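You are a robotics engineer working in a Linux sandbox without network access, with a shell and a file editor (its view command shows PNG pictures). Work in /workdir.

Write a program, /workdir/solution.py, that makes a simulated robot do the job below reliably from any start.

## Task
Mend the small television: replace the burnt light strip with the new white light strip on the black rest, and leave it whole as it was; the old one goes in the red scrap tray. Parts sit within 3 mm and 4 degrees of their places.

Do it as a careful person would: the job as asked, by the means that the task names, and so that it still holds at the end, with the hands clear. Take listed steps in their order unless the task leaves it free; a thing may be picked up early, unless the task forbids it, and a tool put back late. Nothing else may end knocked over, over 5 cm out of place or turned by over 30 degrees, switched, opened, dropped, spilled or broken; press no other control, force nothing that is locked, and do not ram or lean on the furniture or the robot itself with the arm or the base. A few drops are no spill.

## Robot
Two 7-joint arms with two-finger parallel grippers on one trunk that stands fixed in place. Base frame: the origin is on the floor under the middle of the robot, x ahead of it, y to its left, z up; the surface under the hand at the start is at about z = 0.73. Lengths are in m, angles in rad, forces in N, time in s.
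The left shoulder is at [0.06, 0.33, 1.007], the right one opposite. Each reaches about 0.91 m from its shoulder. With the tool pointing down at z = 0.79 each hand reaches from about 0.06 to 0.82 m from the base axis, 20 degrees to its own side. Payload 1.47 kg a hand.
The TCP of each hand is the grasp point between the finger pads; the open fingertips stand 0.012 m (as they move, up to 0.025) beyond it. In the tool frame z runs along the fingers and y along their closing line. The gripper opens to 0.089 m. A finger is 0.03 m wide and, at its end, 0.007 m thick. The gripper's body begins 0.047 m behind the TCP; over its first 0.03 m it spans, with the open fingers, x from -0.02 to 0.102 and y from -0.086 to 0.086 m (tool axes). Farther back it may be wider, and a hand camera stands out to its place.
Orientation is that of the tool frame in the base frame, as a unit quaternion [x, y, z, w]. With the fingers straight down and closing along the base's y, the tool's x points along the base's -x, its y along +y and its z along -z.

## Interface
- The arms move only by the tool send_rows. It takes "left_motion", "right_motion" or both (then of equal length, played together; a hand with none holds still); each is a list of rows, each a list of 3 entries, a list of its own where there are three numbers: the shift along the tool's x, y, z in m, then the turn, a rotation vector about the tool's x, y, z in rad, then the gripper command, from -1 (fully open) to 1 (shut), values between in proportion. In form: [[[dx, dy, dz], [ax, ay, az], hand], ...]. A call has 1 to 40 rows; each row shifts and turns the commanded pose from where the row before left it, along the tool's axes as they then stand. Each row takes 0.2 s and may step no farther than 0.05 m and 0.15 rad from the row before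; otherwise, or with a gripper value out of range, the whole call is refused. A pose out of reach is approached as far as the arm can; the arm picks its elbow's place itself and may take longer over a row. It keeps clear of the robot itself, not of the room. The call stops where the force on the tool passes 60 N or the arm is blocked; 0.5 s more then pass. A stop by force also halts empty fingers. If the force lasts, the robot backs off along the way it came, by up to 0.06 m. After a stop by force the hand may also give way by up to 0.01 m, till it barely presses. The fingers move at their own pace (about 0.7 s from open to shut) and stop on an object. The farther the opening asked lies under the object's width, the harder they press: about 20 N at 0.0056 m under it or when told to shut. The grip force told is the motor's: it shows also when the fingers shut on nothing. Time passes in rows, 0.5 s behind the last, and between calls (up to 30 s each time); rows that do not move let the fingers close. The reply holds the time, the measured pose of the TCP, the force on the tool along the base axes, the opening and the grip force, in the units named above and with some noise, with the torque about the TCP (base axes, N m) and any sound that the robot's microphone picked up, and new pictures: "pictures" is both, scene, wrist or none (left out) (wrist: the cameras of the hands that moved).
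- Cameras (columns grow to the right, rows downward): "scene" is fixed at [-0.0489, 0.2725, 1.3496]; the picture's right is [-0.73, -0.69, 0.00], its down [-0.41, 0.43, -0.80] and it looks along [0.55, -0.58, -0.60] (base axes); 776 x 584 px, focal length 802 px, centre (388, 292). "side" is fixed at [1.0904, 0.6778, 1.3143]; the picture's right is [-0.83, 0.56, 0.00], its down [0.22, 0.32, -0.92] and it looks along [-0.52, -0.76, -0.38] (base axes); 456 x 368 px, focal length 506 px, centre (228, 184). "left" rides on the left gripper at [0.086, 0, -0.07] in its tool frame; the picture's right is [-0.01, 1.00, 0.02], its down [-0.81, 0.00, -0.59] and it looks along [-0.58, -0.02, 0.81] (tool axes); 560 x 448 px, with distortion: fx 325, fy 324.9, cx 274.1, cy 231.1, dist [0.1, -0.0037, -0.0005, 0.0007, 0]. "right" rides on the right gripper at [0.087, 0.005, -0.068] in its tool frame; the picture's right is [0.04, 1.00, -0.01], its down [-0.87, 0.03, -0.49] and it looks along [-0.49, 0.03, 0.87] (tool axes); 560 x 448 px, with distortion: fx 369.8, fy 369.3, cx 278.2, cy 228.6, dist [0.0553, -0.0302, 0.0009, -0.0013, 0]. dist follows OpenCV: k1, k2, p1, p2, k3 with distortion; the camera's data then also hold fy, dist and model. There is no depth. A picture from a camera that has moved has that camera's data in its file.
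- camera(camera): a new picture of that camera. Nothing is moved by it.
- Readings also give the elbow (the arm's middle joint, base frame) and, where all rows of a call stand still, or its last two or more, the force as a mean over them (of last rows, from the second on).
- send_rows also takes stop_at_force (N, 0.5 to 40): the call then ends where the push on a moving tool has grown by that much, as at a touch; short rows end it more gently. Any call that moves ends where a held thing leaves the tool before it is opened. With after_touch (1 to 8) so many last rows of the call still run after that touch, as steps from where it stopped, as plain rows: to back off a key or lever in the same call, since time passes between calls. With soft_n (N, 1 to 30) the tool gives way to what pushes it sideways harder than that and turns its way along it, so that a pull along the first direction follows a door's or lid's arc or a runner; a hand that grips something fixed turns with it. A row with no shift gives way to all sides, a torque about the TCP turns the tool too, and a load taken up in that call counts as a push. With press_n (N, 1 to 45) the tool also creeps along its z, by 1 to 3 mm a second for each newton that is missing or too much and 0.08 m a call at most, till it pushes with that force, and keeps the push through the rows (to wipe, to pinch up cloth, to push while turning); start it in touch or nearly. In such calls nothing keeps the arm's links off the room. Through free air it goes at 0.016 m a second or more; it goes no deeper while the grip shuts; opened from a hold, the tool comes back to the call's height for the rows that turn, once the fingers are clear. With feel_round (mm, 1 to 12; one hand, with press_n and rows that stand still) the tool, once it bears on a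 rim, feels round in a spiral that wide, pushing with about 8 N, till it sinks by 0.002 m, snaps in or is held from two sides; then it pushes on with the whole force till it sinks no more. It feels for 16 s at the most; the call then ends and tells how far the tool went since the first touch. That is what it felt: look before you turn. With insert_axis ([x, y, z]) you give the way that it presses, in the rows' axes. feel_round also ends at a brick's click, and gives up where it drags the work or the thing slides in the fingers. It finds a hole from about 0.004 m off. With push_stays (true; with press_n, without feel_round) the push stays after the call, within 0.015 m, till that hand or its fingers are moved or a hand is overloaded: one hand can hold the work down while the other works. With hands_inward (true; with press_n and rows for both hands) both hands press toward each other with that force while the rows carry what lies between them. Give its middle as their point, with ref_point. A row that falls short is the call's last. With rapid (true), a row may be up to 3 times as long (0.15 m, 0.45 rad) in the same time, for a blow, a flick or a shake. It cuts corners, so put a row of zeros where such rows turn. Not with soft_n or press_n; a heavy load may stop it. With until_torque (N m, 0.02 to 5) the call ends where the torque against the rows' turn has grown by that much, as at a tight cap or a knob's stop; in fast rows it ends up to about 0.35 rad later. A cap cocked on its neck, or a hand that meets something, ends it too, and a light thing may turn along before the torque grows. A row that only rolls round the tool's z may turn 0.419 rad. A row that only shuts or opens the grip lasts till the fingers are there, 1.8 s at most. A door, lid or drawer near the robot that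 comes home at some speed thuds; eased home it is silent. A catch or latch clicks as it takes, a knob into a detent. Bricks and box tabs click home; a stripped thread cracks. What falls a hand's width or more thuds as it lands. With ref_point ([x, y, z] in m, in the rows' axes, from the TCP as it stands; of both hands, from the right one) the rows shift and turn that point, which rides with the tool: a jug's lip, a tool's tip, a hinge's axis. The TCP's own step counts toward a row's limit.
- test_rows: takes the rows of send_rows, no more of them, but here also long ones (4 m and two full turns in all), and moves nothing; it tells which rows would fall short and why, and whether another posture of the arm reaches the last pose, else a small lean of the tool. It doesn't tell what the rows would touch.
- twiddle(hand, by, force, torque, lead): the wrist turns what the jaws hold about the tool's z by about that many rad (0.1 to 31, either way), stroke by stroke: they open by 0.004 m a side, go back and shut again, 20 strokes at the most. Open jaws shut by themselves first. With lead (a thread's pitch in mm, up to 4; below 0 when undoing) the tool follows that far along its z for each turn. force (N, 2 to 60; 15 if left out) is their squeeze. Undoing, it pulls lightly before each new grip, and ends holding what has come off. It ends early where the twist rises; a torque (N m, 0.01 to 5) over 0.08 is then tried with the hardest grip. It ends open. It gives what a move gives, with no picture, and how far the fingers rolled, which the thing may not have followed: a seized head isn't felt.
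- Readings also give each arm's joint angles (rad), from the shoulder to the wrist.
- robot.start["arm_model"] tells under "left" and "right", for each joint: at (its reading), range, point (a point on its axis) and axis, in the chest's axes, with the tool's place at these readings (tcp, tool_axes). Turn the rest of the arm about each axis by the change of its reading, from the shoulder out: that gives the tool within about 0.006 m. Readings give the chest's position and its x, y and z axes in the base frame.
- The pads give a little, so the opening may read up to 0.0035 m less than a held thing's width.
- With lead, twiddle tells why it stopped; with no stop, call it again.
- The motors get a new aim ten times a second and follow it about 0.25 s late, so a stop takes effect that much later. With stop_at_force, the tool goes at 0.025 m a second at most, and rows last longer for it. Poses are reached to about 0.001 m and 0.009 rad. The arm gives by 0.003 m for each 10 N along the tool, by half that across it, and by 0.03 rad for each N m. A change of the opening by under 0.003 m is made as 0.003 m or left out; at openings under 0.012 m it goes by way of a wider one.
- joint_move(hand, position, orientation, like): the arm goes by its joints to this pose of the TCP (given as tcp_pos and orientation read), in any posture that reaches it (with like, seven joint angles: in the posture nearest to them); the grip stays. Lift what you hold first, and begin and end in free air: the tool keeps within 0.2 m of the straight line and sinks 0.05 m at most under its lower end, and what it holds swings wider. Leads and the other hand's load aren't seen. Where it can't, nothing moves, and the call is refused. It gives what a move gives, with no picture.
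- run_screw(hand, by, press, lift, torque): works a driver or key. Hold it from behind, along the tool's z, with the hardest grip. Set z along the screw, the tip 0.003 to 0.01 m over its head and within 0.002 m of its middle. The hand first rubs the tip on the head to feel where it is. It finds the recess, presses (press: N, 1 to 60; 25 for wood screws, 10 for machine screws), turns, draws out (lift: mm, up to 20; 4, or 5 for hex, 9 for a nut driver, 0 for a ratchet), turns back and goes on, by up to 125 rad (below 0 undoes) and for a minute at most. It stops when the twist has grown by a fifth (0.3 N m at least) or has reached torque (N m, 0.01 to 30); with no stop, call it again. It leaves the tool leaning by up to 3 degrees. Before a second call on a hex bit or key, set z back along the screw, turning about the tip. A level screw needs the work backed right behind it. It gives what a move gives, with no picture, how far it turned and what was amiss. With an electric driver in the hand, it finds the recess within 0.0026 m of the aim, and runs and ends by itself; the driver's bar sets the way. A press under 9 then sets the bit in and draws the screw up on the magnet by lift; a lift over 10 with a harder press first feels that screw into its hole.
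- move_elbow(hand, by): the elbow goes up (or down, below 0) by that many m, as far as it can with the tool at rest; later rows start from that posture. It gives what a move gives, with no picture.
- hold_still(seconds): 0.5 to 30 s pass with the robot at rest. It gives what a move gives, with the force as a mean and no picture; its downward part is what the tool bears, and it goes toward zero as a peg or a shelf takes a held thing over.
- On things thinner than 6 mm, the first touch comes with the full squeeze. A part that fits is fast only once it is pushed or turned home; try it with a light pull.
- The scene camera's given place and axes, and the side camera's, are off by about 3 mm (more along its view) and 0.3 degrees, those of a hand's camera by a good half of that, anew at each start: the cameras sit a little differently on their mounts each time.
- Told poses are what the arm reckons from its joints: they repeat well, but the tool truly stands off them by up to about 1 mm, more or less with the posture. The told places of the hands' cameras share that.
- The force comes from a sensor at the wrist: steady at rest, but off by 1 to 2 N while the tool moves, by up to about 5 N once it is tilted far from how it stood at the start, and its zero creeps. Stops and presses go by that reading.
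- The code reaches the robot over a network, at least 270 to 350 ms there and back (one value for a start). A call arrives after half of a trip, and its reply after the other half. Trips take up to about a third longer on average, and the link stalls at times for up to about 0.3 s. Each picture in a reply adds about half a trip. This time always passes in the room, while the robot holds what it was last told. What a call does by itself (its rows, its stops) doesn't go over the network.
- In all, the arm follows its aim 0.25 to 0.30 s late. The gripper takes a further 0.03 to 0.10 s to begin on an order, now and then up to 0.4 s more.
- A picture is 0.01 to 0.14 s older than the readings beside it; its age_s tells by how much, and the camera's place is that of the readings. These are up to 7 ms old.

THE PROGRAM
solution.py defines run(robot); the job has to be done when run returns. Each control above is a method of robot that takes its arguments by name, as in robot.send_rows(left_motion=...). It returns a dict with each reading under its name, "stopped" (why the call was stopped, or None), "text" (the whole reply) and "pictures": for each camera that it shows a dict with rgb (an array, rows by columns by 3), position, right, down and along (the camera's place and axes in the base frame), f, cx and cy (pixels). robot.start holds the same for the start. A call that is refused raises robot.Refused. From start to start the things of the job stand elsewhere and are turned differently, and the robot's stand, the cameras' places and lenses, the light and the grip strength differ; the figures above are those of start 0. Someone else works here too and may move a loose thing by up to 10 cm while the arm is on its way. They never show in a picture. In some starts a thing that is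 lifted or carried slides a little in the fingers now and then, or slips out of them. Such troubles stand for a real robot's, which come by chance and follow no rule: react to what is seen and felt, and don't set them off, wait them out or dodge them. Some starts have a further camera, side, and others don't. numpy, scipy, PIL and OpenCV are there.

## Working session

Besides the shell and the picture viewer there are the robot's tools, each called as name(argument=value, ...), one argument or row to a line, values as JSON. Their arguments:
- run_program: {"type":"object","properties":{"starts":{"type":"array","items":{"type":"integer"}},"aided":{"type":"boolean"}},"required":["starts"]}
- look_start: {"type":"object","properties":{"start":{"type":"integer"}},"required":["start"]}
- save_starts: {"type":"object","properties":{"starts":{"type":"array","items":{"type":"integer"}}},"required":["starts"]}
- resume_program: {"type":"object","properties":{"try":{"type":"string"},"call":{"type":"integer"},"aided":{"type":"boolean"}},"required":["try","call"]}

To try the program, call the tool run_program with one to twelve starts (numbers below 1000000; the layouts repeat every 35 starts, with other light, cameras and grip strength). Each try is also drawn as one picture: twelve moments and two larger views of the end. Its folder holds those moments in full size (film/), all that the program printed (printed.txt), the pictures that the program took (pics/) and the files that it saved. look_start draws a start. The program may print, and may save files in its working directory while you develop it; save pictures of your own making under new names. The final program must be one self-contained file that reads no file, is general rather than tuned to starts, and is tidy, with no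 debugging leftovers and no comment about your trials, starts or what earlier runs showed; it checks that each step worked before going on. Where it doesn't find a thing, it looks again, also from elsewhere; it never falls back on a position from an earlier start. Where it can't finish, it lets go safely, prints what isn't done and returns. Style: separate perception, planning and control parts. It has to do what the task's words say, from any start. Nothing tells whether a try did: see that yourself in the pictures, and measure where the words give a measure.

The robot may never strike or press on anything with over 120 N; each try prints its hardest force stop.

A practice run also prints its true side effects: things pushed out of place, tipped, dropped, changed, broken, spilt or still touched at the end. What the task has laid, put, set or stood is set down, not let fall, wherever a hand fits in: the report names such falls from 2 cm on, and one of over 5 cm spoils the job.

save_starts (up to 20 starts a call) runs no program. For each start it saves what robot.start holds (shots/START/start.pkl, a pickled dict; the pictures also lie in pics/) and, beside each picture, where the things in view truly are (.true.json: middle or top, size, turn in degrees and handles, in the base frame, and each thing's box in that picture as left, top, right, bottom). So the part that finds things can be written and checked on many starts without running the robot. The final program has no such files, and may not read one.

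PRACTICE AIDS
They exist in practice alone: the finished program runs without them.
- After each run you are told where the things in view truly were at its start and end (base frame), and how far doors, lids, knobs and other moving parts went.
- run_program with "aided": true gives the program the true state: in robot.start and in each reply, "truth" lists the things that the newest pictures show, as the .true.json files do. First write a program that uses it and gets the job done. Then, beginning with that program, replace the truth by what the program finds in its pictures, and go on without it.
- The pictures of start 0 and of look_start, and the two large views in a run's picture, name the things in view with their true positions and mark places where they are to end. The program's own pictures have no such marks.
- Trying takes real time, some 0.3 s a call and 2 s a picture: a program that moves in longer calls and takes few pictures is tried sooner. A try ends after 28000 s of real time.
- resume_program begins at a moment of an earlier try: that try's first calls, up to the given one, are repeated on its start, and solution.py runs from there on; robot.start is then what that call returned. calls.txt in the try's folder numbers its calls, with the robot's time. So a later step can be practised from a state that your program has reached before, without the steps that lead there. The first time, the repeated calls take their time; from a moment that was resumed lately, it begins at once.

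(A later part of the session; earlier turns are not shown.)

View /tmp/p789.png

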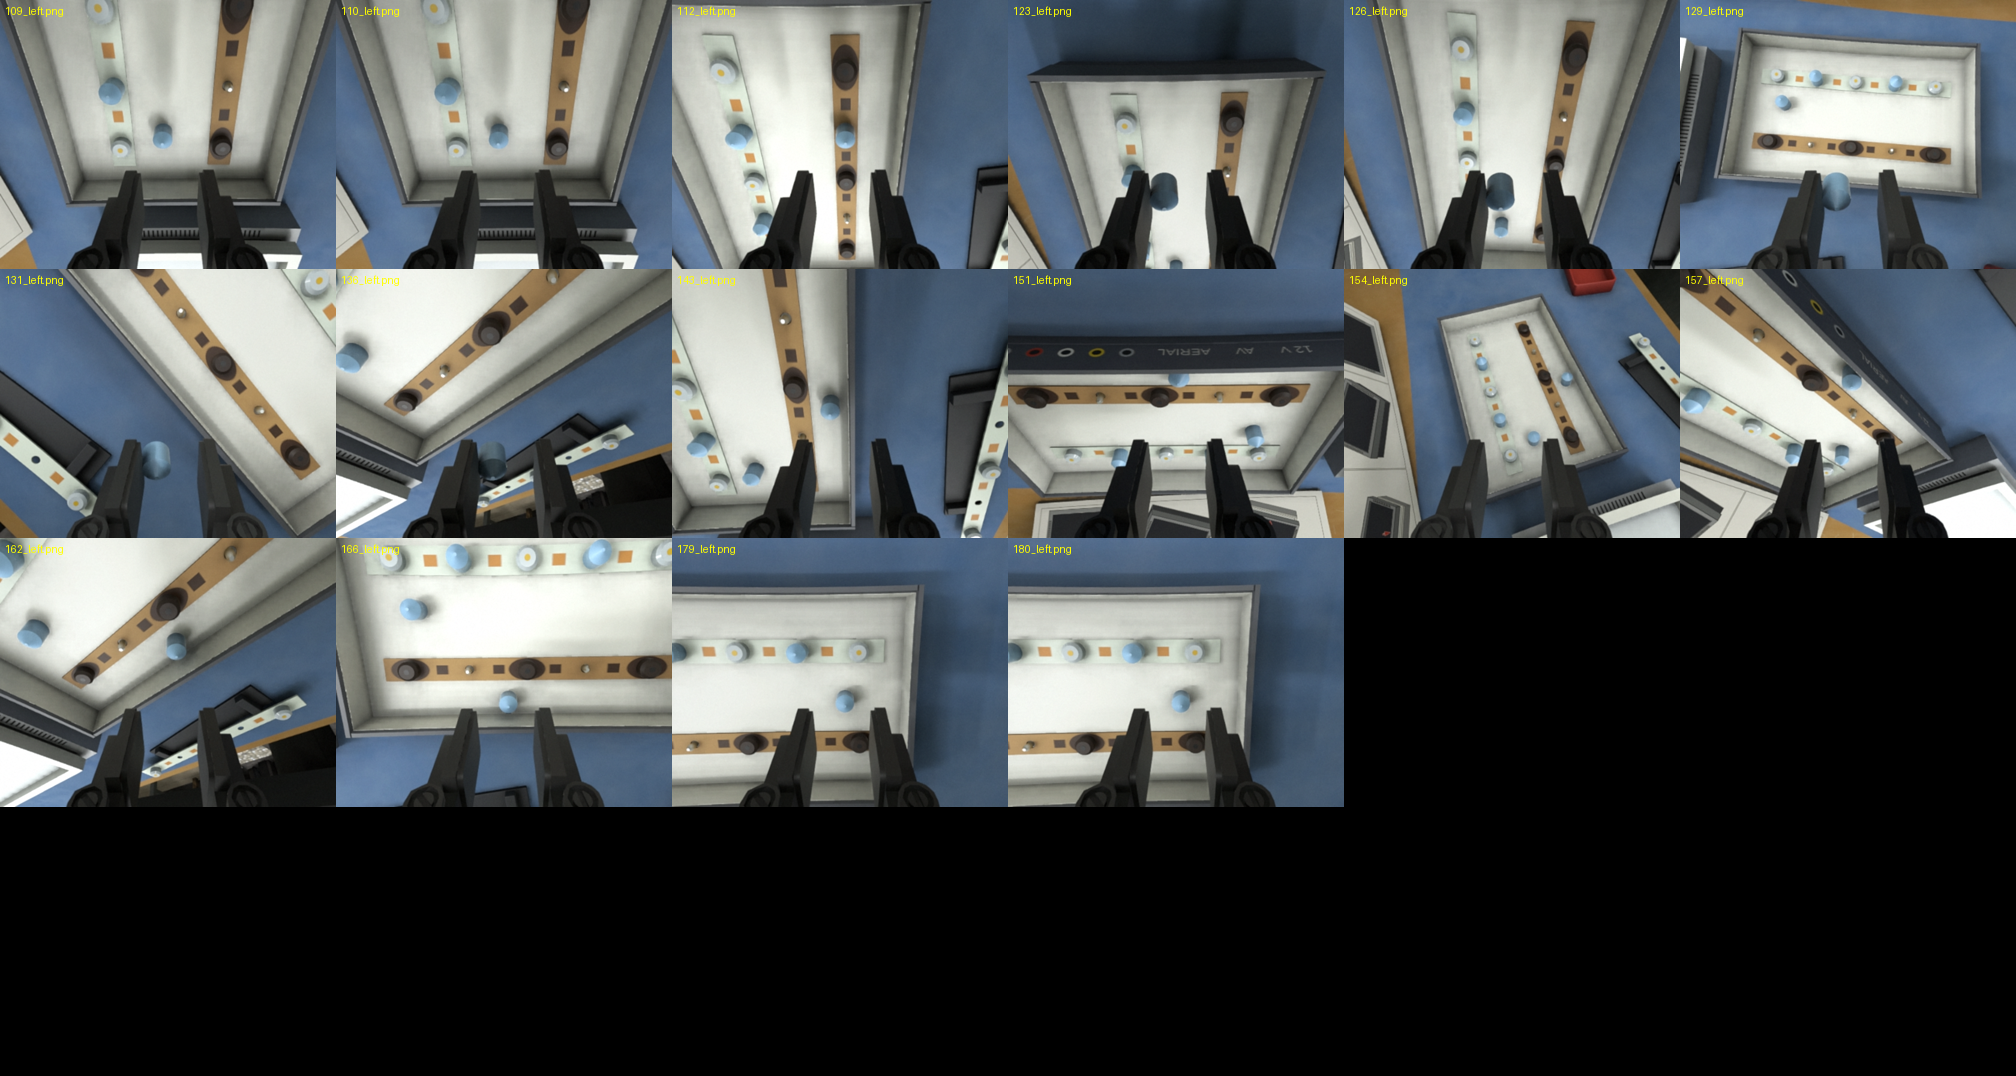

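run_program(
  starts=[797,798,799,800,801,802,803,804,805,806,807,808],
  aided=false,
)

```text
start 797: the program ran to its end; ended at 475 s after 236 calls; force stops 0; side effects: none; picture: runs/069_start797/film.png
truly, at the start (base frame, m): small television case middle [0.682, 0.142, 0.752], turned -78.0 degrees; white light strip middle [0.53, 0.17, 0.749], turned -79.0 degrees; silver-framed screen middle [0.682, 0.142, 0.779], turned -78.0 degrees; scrap top [0.59, -0.103, 0.737], turned -77.0 degrees; black rest middle [0.517, 0.187, 0.739], turned -69.0 degrees; red scrap tray middle [0.59, -0.103, 0.744], turned -77.0 degrees
truly, at the end (base frame, m): small television case middle [0.683, 0.143, 0.752], turned -78.0 degrees; white light strip middle [0.72, 0.151, 0.75], turned -78.0 degrees; silver-framed screen middle [0.683, 0.143, 0.779], turned -78.0 degrees; burnt light strip middle [0.591, -0.103, 0.742], turned -77.0 degrees; scrap top [0.59, -0.103, 0.737], turned -77.0 degrees; black rest middle [0.517, 0.187, 0.739], turned -69.0 degrees; red scrap tray middle [0.59, -0.103, 0.744], turned -77.0 degrees

start 798: the program ran to its end; ended at 485 s after 243 calls; force stops 0; side effects: none; picture: runs/069_start798/film.png
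truly, at the start (base frame, m): small television case middle [0.459, 0.036, 0.751], turned -78.0 degrees; white light strip middle [0.308, 0.153, 0.75], turned 98.0 degrees; silver-framed screen middle [0.459, 0.036, 0.777], turned -78.0 degrees; scrap top [0.266, -0.237, 0.737], turned -95.0 degrees; backlight leaflet middle [0.726, 0.073, 0.859], turned -99.0 degrees; black rest middle [0.303, 0.129, 0.739], turned -97.0 degrees; red scrap tray middle [0.266, -0.237, 0.743], turned -95.0 degrees; red valve middle [0.609, 0.524, 0.775], turned -113.0 degrees; tall glass valve middle [0.673, 0.521, 0.793], turned -123.0 degrees; white cartridge fuse middle [0.676, 0.582, 0.753], turned -93.0 degrees
truly, at the end (base frame, m): small television case middle [0.461, 0.03, 0.751], turned -77.0 degrees; white light strip middle [0.496, 0.038, 0.749], turned 104.0 degrees; silver-framed screen middle [0.461, 0.03, 0.777], turned -77.0 degrees; burnt light strip middle [0.266, -0.239, 0.741], turned -95.0 degrees; scrap top [0.266, -0.237, 0.737], turned -95.0 degrees; red scrap tray middle [0.266, -0.237, 0.743], turned -95.0 degrees; black rest middle [0.303, 0.129, 0.739], turned -97.0 degrees

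start 799: the program ran to its end; ended at 458 s after 231 calls; force stops 0; side effects: none; picture: runs/069_start799/film.png
truly, at the start (base frame, m): small television case middle [0.631, 0.009, 0.742], turned -86.0 degrees; white light strip middle [0.451, 0.133, 0.74], turned -53.0 degrees; silver-framed screen middle [0.631, 0.009, 0.768], turned -86.0 degrees; scrap top [0.498, -0.156, 0.728], turned -73.0 degrees; red scrap tray middle [0.498, -0.156, 0.734], turned -73.0 degrees; black rest middle [0.451, 0.133, 0.73], turned -53.0 degrees
truly, at the end (base frame, m): small television case middle [0.628, 0.009, 0.742], turned -86.0 degrees; white light strip middle [0.593, 0.005, 0.74], turned -86.0 degrees; silver-framed screen middle [0.628, 0.009, 0.768], turned -86.0 degrees; burnt light strip middle [0.499, -0.157, 0.732], turned -73.0 degrees; scrap top [0.498, -0.156, 0.728], turned -73.0 degrees; red scrap tray middle [0.498, -0.156, 0.734], turned -73.0 degrees; black rest middle [0.451, 0.133, 0.73], turned -53.0 degrees

start 800: the program ran to its end; ended at 531 s after 248 calls; force stops 0; side effects: none; picture: runs/069_start800/film.png
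truly, at the start (base frame, m): small television case middle [0.736, -0.178, 0.754], turned -108.0 degrees; white light strip middle [0.583, -0.002, 0.752], turned -122.0 degrees; silver-framed screen middle [0.736, -0.178, 0.782], turned -108.0 degrees; scrap top [0.545, -0.309, 0.739], turned -88.0 degrees; red scrap tray middle [0.545, -0.309, 0.746], turned -88.0 degrees; black rest middle [0.583, -0.002, 0.741], turned -122.0 degrees
truly, at the end (base frame, m): small television case middle [0.737, -0.175, 0.754], turned -107.0 degrees; white light strip middle [0.701, -0.164, 0.752], turned -107.0 degrees; silver-framed screen middle [0.737, -0.175, 0.782], turned -107.0 degrees; burnt light strip middle [0.546, -0.308, 0.744], turned -88.0 degrees; scrap top [0.545, -0.309, 0.739], turned -88.0 degrees; red scrap tray middle [0.545, -0.309, 0.746], turned -88.0 degrees

start 801: the program ran to its end; ended at 461 s after 233 calls; force stops 0; side effects: none; picture: runs/069_start801/film.png
truly, at the start (base frame, m): small television case middle [0.569, 0.086, 0.748], turned -80.0 degrees; white light strip middle [0.394, 0.115, 0.744], turned 93.0 degrees; silver-framed screen middle [0.569, 0.086, 0.773], turned -80.0 degrees; scrap top [0.447, -0.168, 0.734], turned -83.0 degrees; red scrap tray middle [0.447, -0.168, 0.74], turned -83.0 degrees; black rest middle [0.401, 0.094, 0.736], turned -62.0 degrees; red valve middle [0.579, 0.596, 0.771], turned -96.0 degrees; backlight leaflet middle [0.801, 0.12, 0.855], turned -71.0 degrees
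truly, at the end (base frame, m): small television case middle [0.569, 0.087, 0.748], turned -80.0 degrees; white light strip middle [0.535, 0.081, 0.746], turned 100.0 degrees; silver-framed screen middle [0.569, 0.087, 0.773], turned -80.0 degrees; burnt light strip middle [0.447, -0.168, 0.738], turned -83.0 degrees; scrap top [0.447, -0.168, 0.734], turned -83.0 degrees; red scrap tray middle [0.447, -0.168, 0.74], turned -83.0 degrees
Couldn't find the television: it can't be measured from here.

start 802: the program ran to its end; ended at 504 s after 253 calls; force stops 0; side effects: none; picture: runs/069_start802/film.png
truly, at the start (base frame, m): small television case middle [0.6, -0.442, 0.757], turned -131.0 degrees; white light strip middle [0.546, -0.132, 0.755], turned 63.0 degrees; silver-framed screen middle [0.6, -0.442, 0.784], turned -131.0 degrees; scrap top [0.323, -0.48, 0.742], turned -123.0 degrees; red scrap tray middle [0.323, -0.48, 0.749], turned -123.0 degrees; black rest middle [0.552, -0.145, 0.744], turned -111.0 degrees
truly, at the end (base frame, m): small television case middle [0.6, -0.443, 0.757], turned -131.0 degrees; white light strip middle [0.573, -0.418, 0.754], turned 49.0 degrees; silver-framed screen middle [0.6, -0.443, 0.784], turned -132.0 degrees; burnt light strip middle [0.324, -0.48, 0.746], turned -123.0 degrees; scrap top [0.323, -0.48, 0.742], turned -123.0 degrees; red scrap tray middle [0.323, -0.48, 0.749], turned -123.0 degrees; black rest middle [0.552, -0.145, 0.744], turned -111.0 degrees

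start 803: the program ran to its end; ended at 482 s after 245 calls; force stops 0; side effects: none; picture: runs/069_start803/film.png
truly, at the start (base frame, m): small television case middle [0.533, -0.004, 0.746], turned -95.0 degrees; white light strip middle [0.367, 0.015, 0.743], turned -116.0 degrees; silver-framed screen middle [0.533, -0.004, 0.774], turned -95.0 degrees; scrap top [0.363, -0.286, 0.731], turned -85.0 degrees; red scrap tray middle [0.363, -0.286, 0.738], turned -85.0 degrees; black rest middle [0.367, 0.015, 0.733], turned -116.0 degrees; backlight leaflet middle [0.763, 0.038, 0.853], turned -99.0 degrees
truly, at the end (base frame, m): small television case middle [0.531, -0.006, 0.746], turned -95.0 degrees; white light strip middle [0.57, -0.01, 0.744], turned -95.0 degrees; silver-framed screen middle [0.531, -0.006, 0.774], turned -95.0 degrees; burnt light strip middle [0.364, -0.284, 0.736], turned -85.0 degrees; scrap top [0.364, -0.285, 0.731], turned -85.0 degrees; red scrap tray middle [0.364, -0.285, 0.738], turned -85.0 degrees; black rest middle [0.367, 0.015, 0.733], turned -116.0 degrees

start 804: the program ran to its end; ended at 452 s after 235 calls; force stops 0; side effects: none; picture: runs/069_start804/film.png
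truly, at the start (base frame, m): small television case middle [0.63, 0.034, 0.741], turned -77.0 degrees; white light strip middle [0.451, 0.074, 0.738], turned 101.0 degrees; silver-framed screen middle [0.63, 0.034, 0.77], turned -77.0 degrees; scrap top [0.545, -0.265, 0.725], turned -79.0 degrees; red scrap tray middle [0.545, -0.265, 0.732], turned -79.0 degrees; black rest middle [0.449, 0.063, 0.727], turned -73.0 degrees; backlight leaflet middle [0.855, -0.04, 0.844], turned -86.0 degrees
truly, at the end (base frame, m): small television case middle [0.629, 0.035, 0.741], turned -77.0 degrees; white light strip middle [0.591, 0.027, 0.738], turned 103.0 degrees; silver-framed screen middle [0.629, 0.035, 0.77], turned -78.0 degrees; burnt light strip middle [0.545, -0.264, 0.73], turned -79.0 degrees; scrap top [0.545, -0.265, 0.725], turned -79.0 degrees; red scrap tray middle [0.545, -0.265, 0.732], turned -79.0 degrees

start 805: the program ran to its end; ended at 473 s after 243 calls; force stops 0; side effects: none; picture: runs/069_start805/film.png
truly, at the start (base frame, m): small television case middle [0.565, -0.144, 0.748], turned -106.0 degrees; white light strip middle [0.427, -0.045, 0.747], turned -119.0 degrees; silver-framed screen middle [0.565, -0.144, 0.776], turned -106.0 degrees; scrap top [0.356, -0.425, 0.733], turned -92.0 degrees; red scrap tray middle [0.356, -0.425, 0.74], turned -92.0 degrees; black rest middle [0.427, -0.045, 0.736], turned -119.0 degrees; backlight leaflet middle [0.813, -0.287, 0.855], turned -84.0 degrees
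truly, at the end (base frame, m): small television case middle [0.564, -0.145, 0.748], turned -106.0 degrees; white light strip middle [0.529, -0.134, 0.746], turned -106.0 degrees; silver-framed screen middle [0.564, -0.145, 0.776], turned -106.0 degrees; burnt light strip middle [0.356, -0.423, 0.738], turned -92.0 degrees; scrap top [0.356, -0.425, 0.733], turned -92.0 degrees; red scrap tray middle [0.356, -0.425, 0.74], turned -92.0 degrees; black rest middle [0.427, -0.045, 0.736], turned -119.0 degrees

start 806: the program ran to its end; ended at 480 s after 241 calls; force stops 0; side effects: none; picture: runs/069_start806/film.png
truly, at the start (base frame, m): small television case middle [0.639, -0.284, 0.755], turned -98.0 degrees; white light strip middle [0.512, -0.067, 0.752], turned 91.0 degrees; silver-framed screen middle [0.639, -0.284, 0.784], turned -98.0 degrees; scrap top [0.452, -0.355, 0.739], turned -97.0 degrees; black rest middle [0.507, -0.081, 0.741], turned -95.0 degrees; red scrap tray middle [0.452, -0.355, 0.747], turned -97.0 degrees
truly, at the end (base frame, m): small television case middle [0.637, -0.285, 0.755], turned -99.0 degrees; white light strip middle [0.677, -0.29, 0.753], turned 81.0 degrees; silver-framed screen middle [0.637, -0.285, 0.784], turned -99.0 degrees; burnt light strip middle [0.451, -0.356, 0.744], turned -98.0 degrees; scrap top [0.452, -0.355, 0.739], turned -97.0 degrees; red scrap tray middle [0.452, -0.355, 0.747], turned -97.0 degrees; black rest middle [0.507, -0.081, 0.741], turned -95.0 degrees

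start 807: the program ran to its end; ended at 465 s after 225 calls; force stops 0; side effects: none; picture: runs/069_start807/film.png
truly, at the start (base frame, m): small television case middle [0.643, 0.061, 0.75], turned -99.0 degrees; white light strip middle [0.497, 0.156, 0.748], turned -93.0 degrees; silver-framed screen middle [0.643, 0.061, 0.779], turned -99.0 degrees; scrap top [0.5, -0.241, 0.734], turned -111.0 degrees; red scrap tray middle [0.5, -0.241, 0.742], turned -111.0 degrees; black rest middle [0.497, 0.156, 0.737], turned -93.0 degrees
truly, at the end (base frame, m): small television case middle [0.641, 0.061, 0.75], turned -99.0 degrees; white light strip middle [0.603, 0.066, 0.748], turned -99.0 degrees; silver-framed screen middle [0.641, 0.061, 0.779], turned -99.0 degrees; burnt light strip middle [0.501, -0.241, 0.739], turned -112.0 degrees; scrap top [0.5, -0.241, 0.734], turned -111.0 degrees; red scrap tray middle [0.5, -0.241, 0.742], turned -111.0 degrees

start 808: the program ran to its end; ended at 493 s after 238 calls; force stops 0; side effects: none; picture: runs/069_start808/film.png
truly, at the start (base frame, m): small television case middle [0.585, 0.028, 0.748], turned -82.0 degrees; white light strip middle [0.355, 0.228, 0.744], turned 90.0 degrees; silver-framed screen middle [0.585, 0.028, 0.778], turned -82.0 degrees; scrap top [0.416, -0.174, 0.732], turned -77.0 degrees; black rest middle [0.361, 0.239, 0.733], turned -79.0 degrees; red scrap tray middle [0.416, -0.174, 0.739], turned -77.0 degrees; backlight leaflet middle [0.829, 0.163, 0.858], turned -77.0 degrees
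truly, at the end (base frame, m): small television case middle [0.584, 0.027, 0.748], turned -82.0 degrees; white light strip middle [0.544, 0.021, 0.746], turned 98.0 degrees; silver-framed screen middle [0.584, 0.027, 0.778], turned -82.0 degrees; burnt light strip middle [0.416, -0.171, 0.737], turned -77.0 degrees; scrap top [0.417, -0.173, 0.732], turned -77.0 degrees; red scrap tray middle [0.417, -0.173, 0.739], turned -77.0 degrees; black rest middle [0.361, 0.239, 0.733], turned -79.0 degrees
Couldn't find the television: it can't be measured from here.
```

```bash
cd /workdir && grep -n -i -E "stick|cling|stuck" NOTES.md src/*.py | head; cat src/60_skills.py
```

```text
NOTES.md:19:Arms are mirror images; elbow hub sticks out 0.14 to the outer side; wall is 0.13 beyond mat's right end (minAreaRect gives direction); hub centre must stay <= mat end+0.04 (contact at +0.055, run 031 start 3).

# =============================================================================
# Skills: each joins perception, planning and control, and raises Trouble if it didn't work
# =============================================================================

TWISTS = (0.12, -0.12) * 4 + (0,)    # they break a post's friction on its pin
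FEELING_OFFSETS = 0.002 * np.array([(0, 0), (1, 0), (-1, 0), (0, 1), (0, -1), (1, 1), (-1, -1), (1, -1), (-1, 1), (0, 0)])


@dataclass
class Hold:
    hand: str
    part: Part
    grip: np.ndarray    # the tool's pose in the part's frame


def required(result, complaint):
    if result is None:
        raise Trouble(complaint)
    return result


def lies_at(part, place):
    distance, angle = difference(part.pose, place)
    return distance < 0.005 and angle < 0.03


class Worker:
    def __init__(self, robot):
        self.hands = Hands(robot)
        self.planner = Planner(robot.start, self.hands)
        self.bench = self.hold = None

    def use(self, bench, views):
        self.bench = bench
        bench.map_mat(views)
        self.planner.use(bench)

    def idle_hands(self):
        return [hand for hand in HANDS if not (self.hold and self.hold.hand == hand)]

    # --- Going places ---

    def go(self, hand, *poses, step=0.035):
        if self.hands.move(hand, *poses, step=step):
            raise Trouble(f"the {hand} hand was stopped on its way")

    def travel(self, hand, target, opening=None, has_priority=True):
        """Bring an empty hand to a pose, over the parts and past the other arm."""
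        opening = self.hands.asked_openings[hand] if opening is None else opening
        route = self.planner.route(hand, target, opening, self.planner.body(OTHER[hand]))
        if route is None and has_priority and not self.hold:
            wished = required(self.planner.route(hand, target, opening), f"the {hand} hand has no way to its place")
            self.draw_back(OTHER[hand], wished.swept)
            route = self.planner.route(hand, target, opening, self.planner.body(OTHER[hand]))
        required(route, f"the {hand} hand has no free way")
        if difference(self.hands.aims[hand], route.leave)[0] > 0.005 and self.hands.move(hand, route.leave):
            self.hands.move(hand, shift(0.06) @ route.leave)    # away from the robot's own body
            raise Trouble(f"the {hand} hand couldn't rise straight up")
        self.hands.set_opening(hand, opening)
        if any(self.hands.swing(hand, *station) for station in route.stations):
            raise Trouble(f"the {hand} hand was stopped on its way")
        if max(difference(self.hands.aims[hand], target)) > 0.004:
            self.go(hand, target)

    def draw_back(self, hand, room):
        """Have an idle hand leave a room as best it can; whether it is clear of it."""
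        if gap_between(room, self.planner.body(hand)) < ARM_GAP:
            pose = self.planner.waiting_pose(hand, room)
            if pose is not None:
                self.travel(hand, pose, has_priority=False)
        return gap_between(room, self.planner.body(hand)) >= ARM_GAP

    def make_way(self, hand, swept):
        """Have an idle hand leave the room that the other arm is about to sweep."""
        if not self.draw_back(hand, swept):
            raise Trouble(f"the {hand} hand can't make way")

    # --- Looking ---

    def look(self, camera):
        view = self.hands.look(camera)
        for hand in HANDS:
            if hand != camera:
                view.hide_boxes(self.hands.tool(hand), hand_boxes(self.hands.opening(hand)), 0.004)
                view.hide_balls(self.planner.arms[hand].link_balls(self.hands.joints(hand)))
        return view

    def choose_view(self, points, hands=None, keep_out=NOTHING, unlike=()):
        """An idle hand, and a pose from which it can see these points."""
        if self.hold:
            keep_out = np.vstack([self.planner.body(self.hold.hand), keep_out])
        choice = self.planner.viewpoint(hands or self.idle_hands(), points, keep_out, unlike)
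        return required(choice, "no camera can get a view")

    def look_from(self, hand, tool):
        self.travel(hand, tool)
        return self.look(hand)

    def view_of(self, points, **wishes):
        return self.look_from(*self.choose_view(points, **wishes))

    def freedom(self, part):
        if isinstance(part, (Post, Tray)):
            return LEVEL_AT_HEIGHT + ANY_SIZE * isinstance(part, Tray)
        return LEVEL if part in self.bench.in_set and not isinstance(part, Panel) else ANY_POSE

    def sagged_poses(self, part):
        """How a panel may hang if it is held and has sagged about the fingers."""
        if not (self.hold and self.hold.part is part and isinstance(part, Panel)):
            return []
        held_side = np.sign(self.hold.grip[0, 3]) * X
        return [part.pose @ turn_about(part.half[0] * held_side, np.cross(held_side, Z), sag) for sag in (0.075, 0.15, 0.225)]

    def track(self, part, view, partly=False, radius=0.03, leniency=0.05):
        """Update a part's pose if the view shows it at or near the place where it is thought to be."""
        sighting = (best_sighting(part, [view], [part.pose], self.freedom(part), 0.006, leniency, partly)
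                    or best_sighting(part, [view], self.sagged_poses(part), ANY_POSE, 0.006, leniency=-0.15))
        pose = sighting.pose if sighting else self.scan(part, [view], part.pose, radius)
        if pose is not None:
            self.bench.note(part, pose)
        return pose is not None

    def scan(self, part, views, near, radius, leniency=0.0):
        """Search pictures for a part within a radius; its pose, or None."""
        sighting = hunt(part, views, self.bench.guesses(part, views, near, radius), self.freedom(part), leniency)
        return sighting and facing(sighting.pose, near)

    def locate(self, part):
        """Find a part anew: round its last place from two sides, then all over the mat."""
        if isinstance(part, Post):
            return self.locate_post(part)
        last = self.bench.on_table(part, self.bench.case.pose) if part.pose is None else part.pose
        round_set = [self.bench.on_table(part, self.bench.case.pose @ shift(x, y))
                     for x, y in ((-0.17, 0), (-0.15, -0.25), (-0.15, 0.25), (0.03, -0.28), (0.03, 0.3))]
        eyes = []
        for place in [last, last] + round_set:
            with contextlib.suppress(Trouble):
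                view = self.view_of(part.corners(place, margin=0.07), unlike=eyes[-1:])
                near = pose_of(last[:3, :3], (*place[:2, 3], last[2, 3]))
                pose = self.scan(part, [view], near, 0.2 if eyes else 0.12, leniency=0.2)
                eyes.append(view.eye)
                if pose is not None:
                    pose = self.scan(part, [self.view_of(part.corners(pose, margin=0.02))], pose, 0.08)
                if pose is not None:
                    return self.bench.note(part, pose)
        raise Trouble(f"the {part.name} is nowhere to be seen")

    def locate_post(self, post):
        """Find a stray post in the case, and see from two sides how it lies."""
        def middle_in(view):
            guesses = self.bench.guesses(post, [view], post.pose, np.inf)
            nearest = min(guesses, key=lambda guess: difference(guess, post.pose)[0], default=None)
            if nearest is None:
                self.planner.vain_eyes.append(view.eye)
            return apply(required(nearest, "the post is nowhere to be seen"), post.middle)

        self.bench.take_from_set(post)
        post.pose = level(middle_in(self.inspect(self.bench.case)) - post.middle, yaw_of(post.pose))
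        hand, tool = self.choose_view(post.corners(margin=0.03))
        first = self.look_from(hand, tool)
        views = first, self.view_of(post.corners(margin=0.03), hands=[hand], unlike=[first.eye])
        post.pose = measure_post(post, views, [middle_in(view) for view in views])

    def inspect(self, part):
        """Have an idle hand see exactly where a part is; returns the view."""
        view = self.view_of(part.corners(margin=0.015))
        if not self.track(part, view):
            self.locate(part)
            view = self.view_of(part.corners(margin=0.015))
        return view

    # --- Taking parts ---

    def hover(self, part, choose, opening):
        """Bring a hand to just above a part and take a last look. `choose` gives the hand, its pose on the part
        and whatever else; it is asked again whenever the part turns out to lie elsewhere."""
        for leniency in (0.05, 0.1, 0.2, 0.3):
            choice = required(choose(), f"no hand can get at the {part.name}")
            (hand, grip), planned = choice[:2], part.pose
            self.make_way(OTHER[hand], self.planner.bodies_at(hand, [planned @ grip, raised(planned @ grip, HOVER)], opening))
            self.travel(hand, raised(planned @ grip, HOVER), opening)
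            self.hands.tare(hand)
            view, case = self.look(hand), self.bench.case
            if not isinstance(part, Panel) and case.covers(planned[:3, 3]) and not self.track(case, view):
                self.locate(case)
            elif not self.track(part, view, partly=True, leniency=leniency):
                self.locate(part)
            elif np.all(difference(planned, part.pose) < np.array([0.01, 0.1])):
                self.make_way(OTHER[hand], self.planner.bodies_at(hand, [part.pose @ grip], opening))
                return choice
        raise Trouble(f"the {part.name} doesn't show where it was seen before")

    def pick(self, part, choose):
        choice = self.hover(part, choose, open_width(part))
        self.grasp(part, *choice[:2])
        return choice

    def grasp(self, part, hand, grip):
        """Feel the way down to a grip from above it, and shut the fingers."""
        target = part.pose @ grip
        is_panel = isinstance(part, Panel)    # its low frame needs the fingers right on its sheet
        deeper = 0.006 if is_panel else 0.001 * len(self.planner.tried_grips) * isinstance(part, Strip)
        self.planner.tried_grips.append(target)
        self.go(hand, raised(target, 0.018))
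        if self.hands.touch(hand, raised(target, -deeper), force=2.5) or self.hands.load(hand) < -1.5:
            if self.hands.tool(hand)[2, 3] > target[2, 3] + 0.004:
                raise Trouble(f"something keeps the fingers from the {part.name}")
            self.go(hand, raised(target, self.hands.tool(hand)[2, 3] - target[2, 3] + 0.0015))
        self.hands.set_opening(hand, 0.0)
        self.hold = Hold(hand, part, grip)
        if not is_panel:
            self.hold.grip = inverse(part.pose) @ raised(target, self.hands.tool(hand)[2, 3] - target[2, 3])
        self.hands.heard()
        self.check_hold()

    def is_holding(self):
        return -0.004 < self.hands.opening(self.hold.hand) - self.hold.part.grip_width < 0.005

    def check_hold(self):
        """Bring the held part's pose up to date; if it isn't held, see where it lies."""
        hand, part, grip = vars(self.hold).values()
        pose = self.hands.aims[hand] @ inverse(grip)
        if not self.is_holding():
            part.pose = self.bench.fallen(part, pose)
            self.release()
            self.locate(part)
            raise Trouble(f"the {part.name} isn't between the fingers")
        part.pose = pose

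    def twist_off(self):
        """Draw the held post gently off its pin with quick twists to and fro. It is free once it has risen
        and pulls no more; else it is eased back and False is returned."""
        hand, post, grip = vars(self.hold).values()
        seated, start = post.pose, self.hands.aims[hand]
        for height in np.minimum(np.arange(0.005, 0.02, 0.001), 0.011):
            self.hands.strain({hand: [raised(seated, height) @ turn(Z, angle) @ grip for angle in TWISTS]})
            if self.hands.tool(hand)[2, 3] > start[2, 3] + 0.0045 and self.hands.load(hand) < 1.2:
                self.check_hold()
                self.bench.take_from_set(post)
                return True
        self.hands.strain({hand: [start]}, rows=6)
        return False

    def lift_off(self):
        """Raise the held screen off the case, its far side a little ahead and giving way to any sideways push first,
        so that it doesn't wedge. If it pulls with much more than its weight, it is eased back and False is returned."""
        hand, screen, grip = vars(self.hold).values()
        start = self.hands.aims[hand]
        held_side = np.sign(grip[0, 3]) * screen.pose[:3, 0]
        aim = turn_about(screen.pose[:3, 3] + screen.half[0] * held_side, np.cross(Z, held_side), 0.035) @ start
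        for stage in range(30):
            sideways = self.hands.force(hand)[:2]
            aim = shift(*0.0005 * sideways, 0.003 if np.linalg.norm(sideways) < 0.9 else 0.0008) @ aim
            self.hands.strain({hand: [aim]})
            if not self.is_holding() or aim[2, 3] > start[2, 3] + 0.029:
                break
            if stage >= 3 and self.hands.load(hand) > 5.5:
                self.hands.strain({hand: [start]}, rows=6)
                return False
        self.check_hold()
        return True

    def pry(self, prop, outward):
        """Draw the held corner of the screen up against the other hand's prop; whether the catch let go."""
        hand, screen, _ = vars(self.hold).values()
        helper, start = OTHER[hand], self.hands.aims[hand]
        waiting, near = (screen.pose @ pose for pose in approach_to(prop, outward))
        outward, corner = screen.pose[:3, :3] @ outward, screen.pose[:3, :2] @ np.sign(prop[:2, 3])
        self.travel(helper, waiting, 0.0)
        try:
            self.go(helper, near, step=0.02)
            self.hands.touch(helper, shift(*-0.014 * outward) @ near, force=2.5, step=0.001)
            propped, up, down = self.hands.aims[helper], 0.006, 0.0
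            for stage in range(20):
                squeeze = (0.0015 + 0.001 * stage) * outward
                peeled = turn(np.cross(corner, Z), 0.025 + 0.0015 * stage) @ start
                self.hands.strain({hand: [pose_of(peeled[:3, :3], start[:3, 3] + squeeze + up * Z)],
                                   helper: [shift(*-squeeze - down * Z) @ propped]}, rows=2 if stage else 4)
                rise, slid = self.hands.tool(hand)[2, 3] - start[2, 3], propped[2, 3] - self.hands.tool(helper)[2, 3]
                if "pop" in self.hands.heard():
                    return True
                if stage > 2 and rise > 0.004 and self.hands.load(hand) < 3.5:    # it was loose already
                    return self.hands.opening(hand) > screen.grip_width / 2
                # The corner is kept a little off the table, and the prop at the verge of sliding.
                up += 0.001 + 0.7 * (0.0045 - rise)
                down += 0.0008 + 0.5 * (0.0004 * stage - slid)
            return False
        finally:
            risen = raised(start, max(0.002, self.hands.tool(hand)[2, 3] - start[2, 3]))
            self.hands.strain({hand: [risen], helper: [near]}, rows=5)
            self.hands.move(helper, waiting, step=0.02)

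    # --- Moving and placing parts ---

    def move_held(self, *poses, step=0.025):
        """Move the held part through these poses."""
        hand, part, grip = vars(self.hold).values()
        self.make_way(OTHER[hand], self.planner.carry_room(hand, part, grip, list(poses)))
        self.bench.take_from_set(part)
        stopped = self.hands.move(hand, *(pose @ grip for pose in poses), step=step)
        self.check_hold()
        if stopped:
            raise Trouble(f"the {part.name} was stopped on its way")

    def carry(self, goal):
        """Bring the held part to just above a place."""
        part = self.hold.part
        self.move_held(raised(part.pose, 0.004), raised(part.pose, 0.01), *self.planner.carry_path(part, goal))

    def see(self, part, view, close_up=False):
        """Take a part's pose from a view; with a strip also that of the case, of which a close-up may show too little."""
        if isinstance(part, Strip) and not self.track(self.bench.case, view, partly=True) and not close_up:
            raise Trouble("the case isn't where it was")
        if not self.track(part, view) and not self.track(part, view, leniency=0.05 + 0.02 * len(self.planner.vain_eyes)):
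            self.planner.vain_eyes.append(view.eye)
            raise Trouble(f"the {part.name} doesn't show where it should be")

    def see_held(self, view, close_up=False):
        """Take from a view how the part sits in the fingers."""
        hand, part, grip = vars(self.hold).values()
        self.see(part, view, close_up)
        seen = inverse(part.pose) @ self.hands.tool(hand)
        if difference(seen, grip)[0] > 0.015:
            self.planner.vain_eyes.append(view.eye)
            self.check_hold()
            raise Trouble(f"the {part.name} doesn't show where the fingers took it")
        self.hold.grip = seen

    def lower(self, goal):
        """Lower the held part until it bears, and tell how far above the goal that is."""
        hand, part, grip = vars(self.hold).values()
        self.hands.touch(hand, raised(goal @ grip, -0.006))
        self.check_hold()
        return part.pose[2, 3] - goal[2, 3]

    def set_down(self, place):
        """Lay the held part down in a place and see that it lies there; returns the hand, which is then above it."""
        hand, part, _ = vars(self.hold).values()
        if not part.covers(place[:3, 3]) or tilt_of(part.pose) > 0.03:
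            self.carry(place)
        self.move_held(raised(place, max(0.012, part.pose[2, 3] - place[2, 3])), step=0.012)
        if all(self.lower(place) > 0.008 for _ in range(2)):    # a sagging panel lands on its far edge first
            raise Trouble(f"something lies where the {part.name} is to go")
        part.pose = place
        self.release()
        if not self.track(part, self.look(hand), partly=True):
            self.inspect(part)
        if difference(part.pose, place)[0] > 0.02:
            raise Trouble(f"the {part.name} doesn't lie where it was put")
        return hand

    def stand_up(self, post, place):
        """Stand a toppled post in a place."""
        hand, grip, goal = required(self.planner.righting(post, place), "no hand can stand the post up again")
        self.make_way(OTHER[hand], self.planner.carry_room(hand, post, grip, [post.pose]))
        self.travel(hand, raised(post.pose @ grip, HOVER), open_width(post))
        self.hands.tare(hand)
        self.grasp(post, hand, grip)
        self.move_held(raised(post.pose, 0.025), raised(goal, 0.025), raised(goal, 0.008))
        self.lower(goal)
        self.release()
        self.locate(post)
        if tilt_of(post.pose) > 0.1:
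            raise Trouble("the post doesn't stand")

    def feel_in(self, seat, entry, slack, camera=None):
        """Lower the held part into a seat, given in the case's frame; whether it went in. It enters at the height `entry`,
        and is in once it bears lower than `slack`. A camera lines it up first; if it lands on top, it is tried a little aside."""
        case, part, top = self.bench.case, self.hold.part, entry
        for offset in FEELING_OFFSETS:
            aim = seat @ shift(*offset)
            for gap in (0.007, 0.004) if camera else ():
                self.move_held(raised(case.pose @ aim, top + gap), step=0.008)
                self.see_held(self.look(camera), close_up=True)
            self.move_held(raised(case.pose @ aim, top + 0.003), step=0.005)
            short = self.lower(case.pose @ aim)
            if short < slack + min(top - entry, entry / 5):
                return True
            top = max(top, short + 0.0002)    # landing on top tells the true height
            self.move_held(raised(part.pose, top - short + 0.004), step=0.004)
        return False

    def insert(self, seat, entry, slack, camera):
        if not self.feel_in(seat, entry, slack, camera):
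            raise Trouble(f"the {self.hold.part.name} doesn't go into its seat")

    def leave_in_seat(self, seat, camera):
        """Let go of an inserted part, and see that it lies in its seat."""
        case, part = self.bench.case, self.hold.part
        self.release()
        self.see(part, self.look(camera))
        if not lies_at(part, case.pose @ seat):
            raise Trouble(f"the {part.name} doesn't lie in its seat")
        self.bench.put_in_set(part, seat)

    @contextlib.contextmanager
    def or_put_back(self):
        """If what is done with the held part fails, it goes back to where it lay."""
        origin = self.hold.part.pose
        try:
            yield
        except Trouble:
            if self.hold and (not isinstance(self.hold.part, Post) or self.twist_off()):
                self.set_down(origin)
            raise

    def press(self, hand, most_force, steer, motions=(np.eye(4),)):
        """Press down harder and harder, and ease off again; whether a catch was heard to take.
        At each stage the hand goes as far sideways as `steer` tells, and through the `motions`."""
        aim = start = self.hands.aims[hand]
        give, clicked = self.planner.arms[hand].give(start), "snap" in self.hands.heard()
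        for _ in range(30):
            if clicked or -self.hands.load(hand) > most_force or self.hands.tool(hand)[2, 3] < start[2, 3] - 0.01:
                break
            aim = shift(*steer()[:2], -0.002) @ aim
            against_give = shift(*give * (aim[2, 3] - self.hands.tool(hand)[2, 3]))
            stopped = self.hands.strain({hand: [against_give @ motion @ aim for motion in motions]})
            clicked = "snap" in self.hands.heard()
            if stopped:
                break
        self.hands.strain({hand: [raised(start, self.hands.tool(hand)[2, 3] - start[2, 3])]}, rows=3)
        return clicked

    def twist_on(self, most_force):
        """Work the held post onto its pin, giving way sideways; whether it clicked. If not, it is eased back."""
        hand, post, _ = vars(self.hold).values()
        start, twists = self.hands.aims[hand], [turn_about(post.pose[:3, 3], Z, angle) for angle in TWISTS]
        clicked = self.press(hand, most_force, lambda: 0.0003 * self.hands.force(hand), twists)
        if not clicked:
            self.hands.strain({hand: [start]}, rows=4)
        self.check_hold()
        return clicked

    def push_home(self, part, spot, most_force):
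        """Press on a spot of a part with a fingertip, which is kept from straying; whether it clicked."""
        hand, pose = self.hover(part, lambda: self.planner.fingertip_on(part, spot), 0.0)
        target = part.pose @ pose
        self.go(hand, raised(target, 0.014))
        self.hands.touch(hand, raised(target, -0.008))
        clicked = self.press(hand, most_force, lambda: 0.6 * (target - self.hands.tool(hand))[:3, 3])
        self.hands.move(hand, raised(target, HOVER))
        return clicked

    def release(self):
        hand, part, _ = vars(self.hold).values()
        self.hold = None
        self.hands.set_opening(hand, open_width(part))
        self.go(hand, raised(self.hands.aims[hand], 0.02), raised(self.hands.aims[hand], HOVER))

    def let_go(self):
        """Set down whatever is held, right where it is."""
        if self.hold:
            with contextlib.suppress(Trouble):
                part = self.hold.part
                self.lower(raised(part.pose, self.bench.table - part.corners()[:, 2].min()))
                self.release()

    def stand_back(self):
        """Let go, and take both hands well away from the parts and from each other."""
        self.let_go()
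        for hand in self.idle_hands() if self.bench else ():
            with contextlib.suppress(Trouble):
                self.travel(hand, self.planner.resting_pose(hand))
```

```bash
cd /workdir && sed -n 95,165p runs/068_start789/calls.txt; cat src/50_control.py
```

```text
95 215.7 s send_rows
96 217.3 s send_rows
97 218.8 s send_rows
98 219.1 s camera
99 221.1 s send_rows
100 221.5 s camera
101 224.1 s send_rows
102 228.8 s joint_move
103 229.1 s camera
104 232.3 s send_rows
105 232.7 s camera
106 234.7 s send_rows
107 238.0 s joint_move
108 239.3 s send_rows
109 239.6 s camera
110 241.1 s send_rows
111 243.6 s joint_move
112 246.5 s send_rows
113 249.7 s joint_move
114 251.8 s send_rows
115 252.1 s camera
116 253.8 s send_rows
117 255.2 s send_rows
118 256.8 s send_rows
119 259.2 s joint_move
120 261.9 s joint_move
121 263.2 s send_rows
122 263.5 s camera
123 265.7 s send_rows
124 268.3 s joint_move
125 268.6 s camera
126 272.0 s joint_move
127 273.3 s send_rows
128 273.6 s camera
129 275.4 s send_rows
130 278.0 s joint_move
131 279.3 s send_rows
132 279.6 s camera
133 282.5 s send_rows
134 284.6 s joint_move
135 285.9 s send_rows
136 286.2 s camera
137 287.8 s send_rows
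138 291.3 s send_rows
139 292.8 s send_rows
140 297.9 s send_rows
141 303.0 s send_rows
142 305.5 s send_rows
143 306.6 s send_rows
144 309.9 s send_rows
145 311.4 s send_rows
146 312.9 s send_rows
147 313.2 s camera
148 313.7 s camera
149 317.5 s joint_move
150 318.7 s send_rows
151 319.1 s camera
152 323.2 s send_rows
153 323.5 s camera
154 325.0 s send_rows
155 328.6 s send_rows
156 330.1 s send_rows
157 331.5 s send_rows
158 333.6 s joint_move
159 338.1 s send_rows
160 338.5 s camera
161 339.8 s send_rows
162 345.5 s send_rows
163 347.0 s send_rows
164 349.4 s send_rows
165 349.8 s camera

# =============================================================================
# Control
# =============================================================================

class Hands:
    """Moves, grips and pictures. Rows count from the commanded pose, so that pose is kept track of as `aims`.

    Each move returns whether it was stopped.
    """
    MOST_ROWS = 40

    def __init__(self, robot):
        self.robot, self.readings = robot, dict(robot.start)
        self.aims = {hand: self.tool(hand) for hand in HANDS}
        self.asked_openings = dict.fromkeys(HANDS, FULL_OPENING)
        self.zero_forces, self.sounds = {hand: np.zeros(3) for hand in HANDS}, ""
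        pictures = robot.start["pictures"]
        self.mounts = {hand: inverse(self.tool(hand)) @ View(pictures[hand]).camera for hand in HANDS}
        self.mount_errors = {hand: measure_mount_error([pictures[hand]], [self.tool(hand)])[0] for hand in HANDS}

    def tool(self, hand):
        rotation = Rotation.from_quat(self.readings[f"{hand}_orientation"]).as_matrix()
        return pose_of(rotation, self.readings[f"{hand}_tcp_pos"])

    def joints(self, hand):
        return np.array(self.readings[f"{hand}_joint angles"])

    def opening(self, hand):
        return float(np.clip(self.readings[f"{hand}_gripper_width"], 0, FULL_OPENING))

    def force(self, hand):
        """The force on a hand, counted from the last `tare`."""
        return self.readings.get(f"{hand}_mean force", self.readings[f"{hand}_ft_force"]) - self.zero_forces[hand]

    def load(self, hand):
        return -self.force(hand)[2]

    def tare(self, hand):
        self.zero_forces[hand] += self.force(hand)

    def heard(self):
        """The sounds since this was last asked."""
        sounds, self.sounds = self.sounds, ""
        return sounds

    def look(self, camera):
        reply = self.robot.camera(camera=camera)
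        self.sounds += str(reply.get("heard", ""))
        picture = reply["pictures"][camera]
        if camera not in HANDS:
            return View(picture)
        tool = View(picture).camera @ inverse(self.mounts[camera])
        return View(picture, tool, self.opening(camera), self.mount_errors[camera])

    def move(self, hand, *poses, step=0.035, **options):
        """Go through the poses in straight lines, `step` m a row at the most."""
        path = [self.aims[hand]]
        for pose in poses:
            length, angle = difference(path[-1], pose)
            path += steps_between(path[-1], pose, int(max(length / step, angle / 0.12)) + 1)[1:]
        stopped = self._send({hand: path}, **options) or difference(path[-1], self.tool(hand))[0] > 0.005
        # The joints' play scatters the readings round the aim, so a free hand's aim follows them only by half.
        self.aims[hand] = between(path[-1], self.tool(hand), 1.0 if stopped else 0.5)
        return stopped

    def touch(self, hand, pose, force=4.0, step=0.0015):
        """Creep toward a pose until something resists with this force."""
        start = self.aims[hand]
        stopped = self.move(hand, pose, step=step, stop_at_force=force)
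        if stopped:
            way, gone = pose[:3, 3] - start[:3, 3], self.tool(hand)[:3, 3] - start[:3, 3]
            self.aims[hand] = between(start, pose, gone @ way / (way @ way))
        return stopped

    def strain(self, ways, rows=2):
        """Lead the aims of hands that are held back by what they touch through poses, and let the forces settle."""
        paths = {hand: [self.aims[hand]] for hand in ways}
        for hand, poses in ways.items():
            for pose in poses:
                paths[hand] += steps_between(paths[hand][-1], pose, rows)[1:]
        stopped = self._send({hand: path + path[-1:] * 3 for hand, path in paths.items()})
        self.aims.update({hand: self.tool(hand) if stopped else path[-1] for hand, path in paths.items()})
        return stopped

    def swing(self, hand, pose, posture):
        """Go to a pose by the joints, or else in a straight line."""
        try:
            reply = self.robot.joint_move(hand=hand, position=pose[:3, 3].tolist(), like=posture.tolist(),
                                          orientation=Rotation.from_matrix(pose[:3, :3]).as_quat().tolist())
        except self.robot.Refused:
            return self.move(hand, pose)
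        stopped = self._note(reply)
        self.aims[hand] = self.tool(hand) if stopped else pose
        return stopped

    def set_opening(self, hand, opening):
        if abs(opening - self.asked_openings[hand]) > 0.002:
            self.asked_openings[hand] = opening
            self._send({hand: [self.aims[hand]] * 3})

    def _rows(self, hand, path):
        command = float(np.clip(1 - 2 * self.asked_openings[hand] / FULL_OPENING, -1, 1))
        changes = (inverse(before) @ after for before, after in zip(path, path[1:]))
        return [[change[:3, 3].round(7).tolist(), rotation_vector(change).round(7).tolist(), command] for change in changes]

    def _send(self, paths, **options):
        for first in range(0, max(map(len, paths.values())) - 1, self.MOST_ROWS):
            motions = {f"{hand}_motion": self._rows(hand, path[first:first + self.MOST_ROWS + 1])
                       for hand, path in paths.items()}
            if self._note(self.robot.send_rows(**motions, **options)):
                return True
        return False

    def _note(self, reply):
        self.readings = {key: value for key, value in self.readings.items() if "mean force" not in key}
        self.readings.update(reply)
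        self.sounds += str(reply.get("heard", ""))
        if "leant on" in reply["text"]:
            print("An arm leant on something.")
        return bool(reply["stopped"])
```

```bash
cd /workdir && grep -l -E "post is nowhere|post doesn't lie where" runs/*/printed.txt | while read f; do echo "== $f"; grep -E "Couldn't|Not done" $f | head -8; done; ls runs | wc -l; df -h /workdir | tail -1
```

```text
== runs/035_start1/printed.txt
Couldn't press on the first post: its catch doesn't take.
Couldn't press on the first post: the post is nowhere to be seen.
Couldn't press on the first post: the post is nowhere to be seen.
Couldn't press on the first post: the post is nowhere to be seen.
Couldn't press on the first post: the post is nowhere to be seen.
Not done: press on the first post; press on the second post; put back the diffuser; put back the screen; click the screen home
== runs/035_start6/printed.txt
Couldn't press on the first post: its catch doesn't take.
Couldn't press on the first post: the post is nowhere to be seen.
Couldn't press on the first post: the post is nowhere to be seen.
Couldn't press on the first post: the post is nowhere to be seen.
Couldn't press on the first post: the post is nowhere to be seen.
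Not done: press on the first post; press on the second post; put back the diffuser; put back the screen; click the screen home
== runs/035_start8/printed.txt
Couldn't press on the second post: its catch doesn't take.
Couldn't press on the second post: the post doesn't show where it was seen before.
Couldn't press on the second post: the post is nowhere to be seen.
Couldn't press on the second post: the post doesn't show where it was seen before.
Couldn't press on the second post: the post doesn't show where it was seen before.
Not done: press on the second post; put back the diffuser; put back the screen; click the screen home
== runs/035_start9/printed.txt
Couldn't press on the first post: its catch doesn't take.
Couldn't press on the first post: the post is nowhere to be seen.
Couldn't press on the first post: the post is nowhere to be seen.
Couldn't press on the first post: the post is nowhere to be seen.
Couldn't press on the first post: the post is nowhere to be seen.
Not done: press on the first post; press on the second post; put back the diffuser; put back the screen; click the screen home
== runs/041_start43/printed.txt
Couldn't pull the first post: the post is nowhere to be seen.
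Couldn't pull the first post: the post is nowhere to be seen.
Couldn't pull the first post: the post is nowhere to be seen.
Couldn't pull the first post: the post is nowhere to be seen.
Couldn't pull the first post: the post is nowhere to be seen.
Not done: pull the first post; pull the second post; put the burnt strip in the scrap tray; fit the new strip; press on the first post; press on the second post; put back the diffuser; put back the screen; click the screen home
== runs/042_start38/printed.txt
Couldn't pull the second post: the post is nowhere to be seen.
Couldn't pull the second post: the post is nowhere to be seen.
Couldn't pull the second post: the post is nowhere to be seen.
Couldn't pull the second post: the post is nowhere to be seen.
Couldn't pull the second post: no hand can get at the post.
Not done: pull the second post; put the burnt strip in the scrap tray; fit the new strip; press on the first post; press on the second post; put back the diffuser; put back the screen; click the screen home
== runs/067_start780/printed.txt
Couldn't press on the first post: the post is nowhere to be seen.
Couldn't put back the diffuser: the diffuser doesn't show where it should be.
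Couldn't put back the diffuser: something lies where the diffuser is to go.
== runs/068_start789/printed.txt
Couldn't pull the second post: the post is nowhere to be seen.
Couldn't pull the second post: something keeps the fingers from the post.
277
/dev/vda        252G   33G   49G  40% /
```

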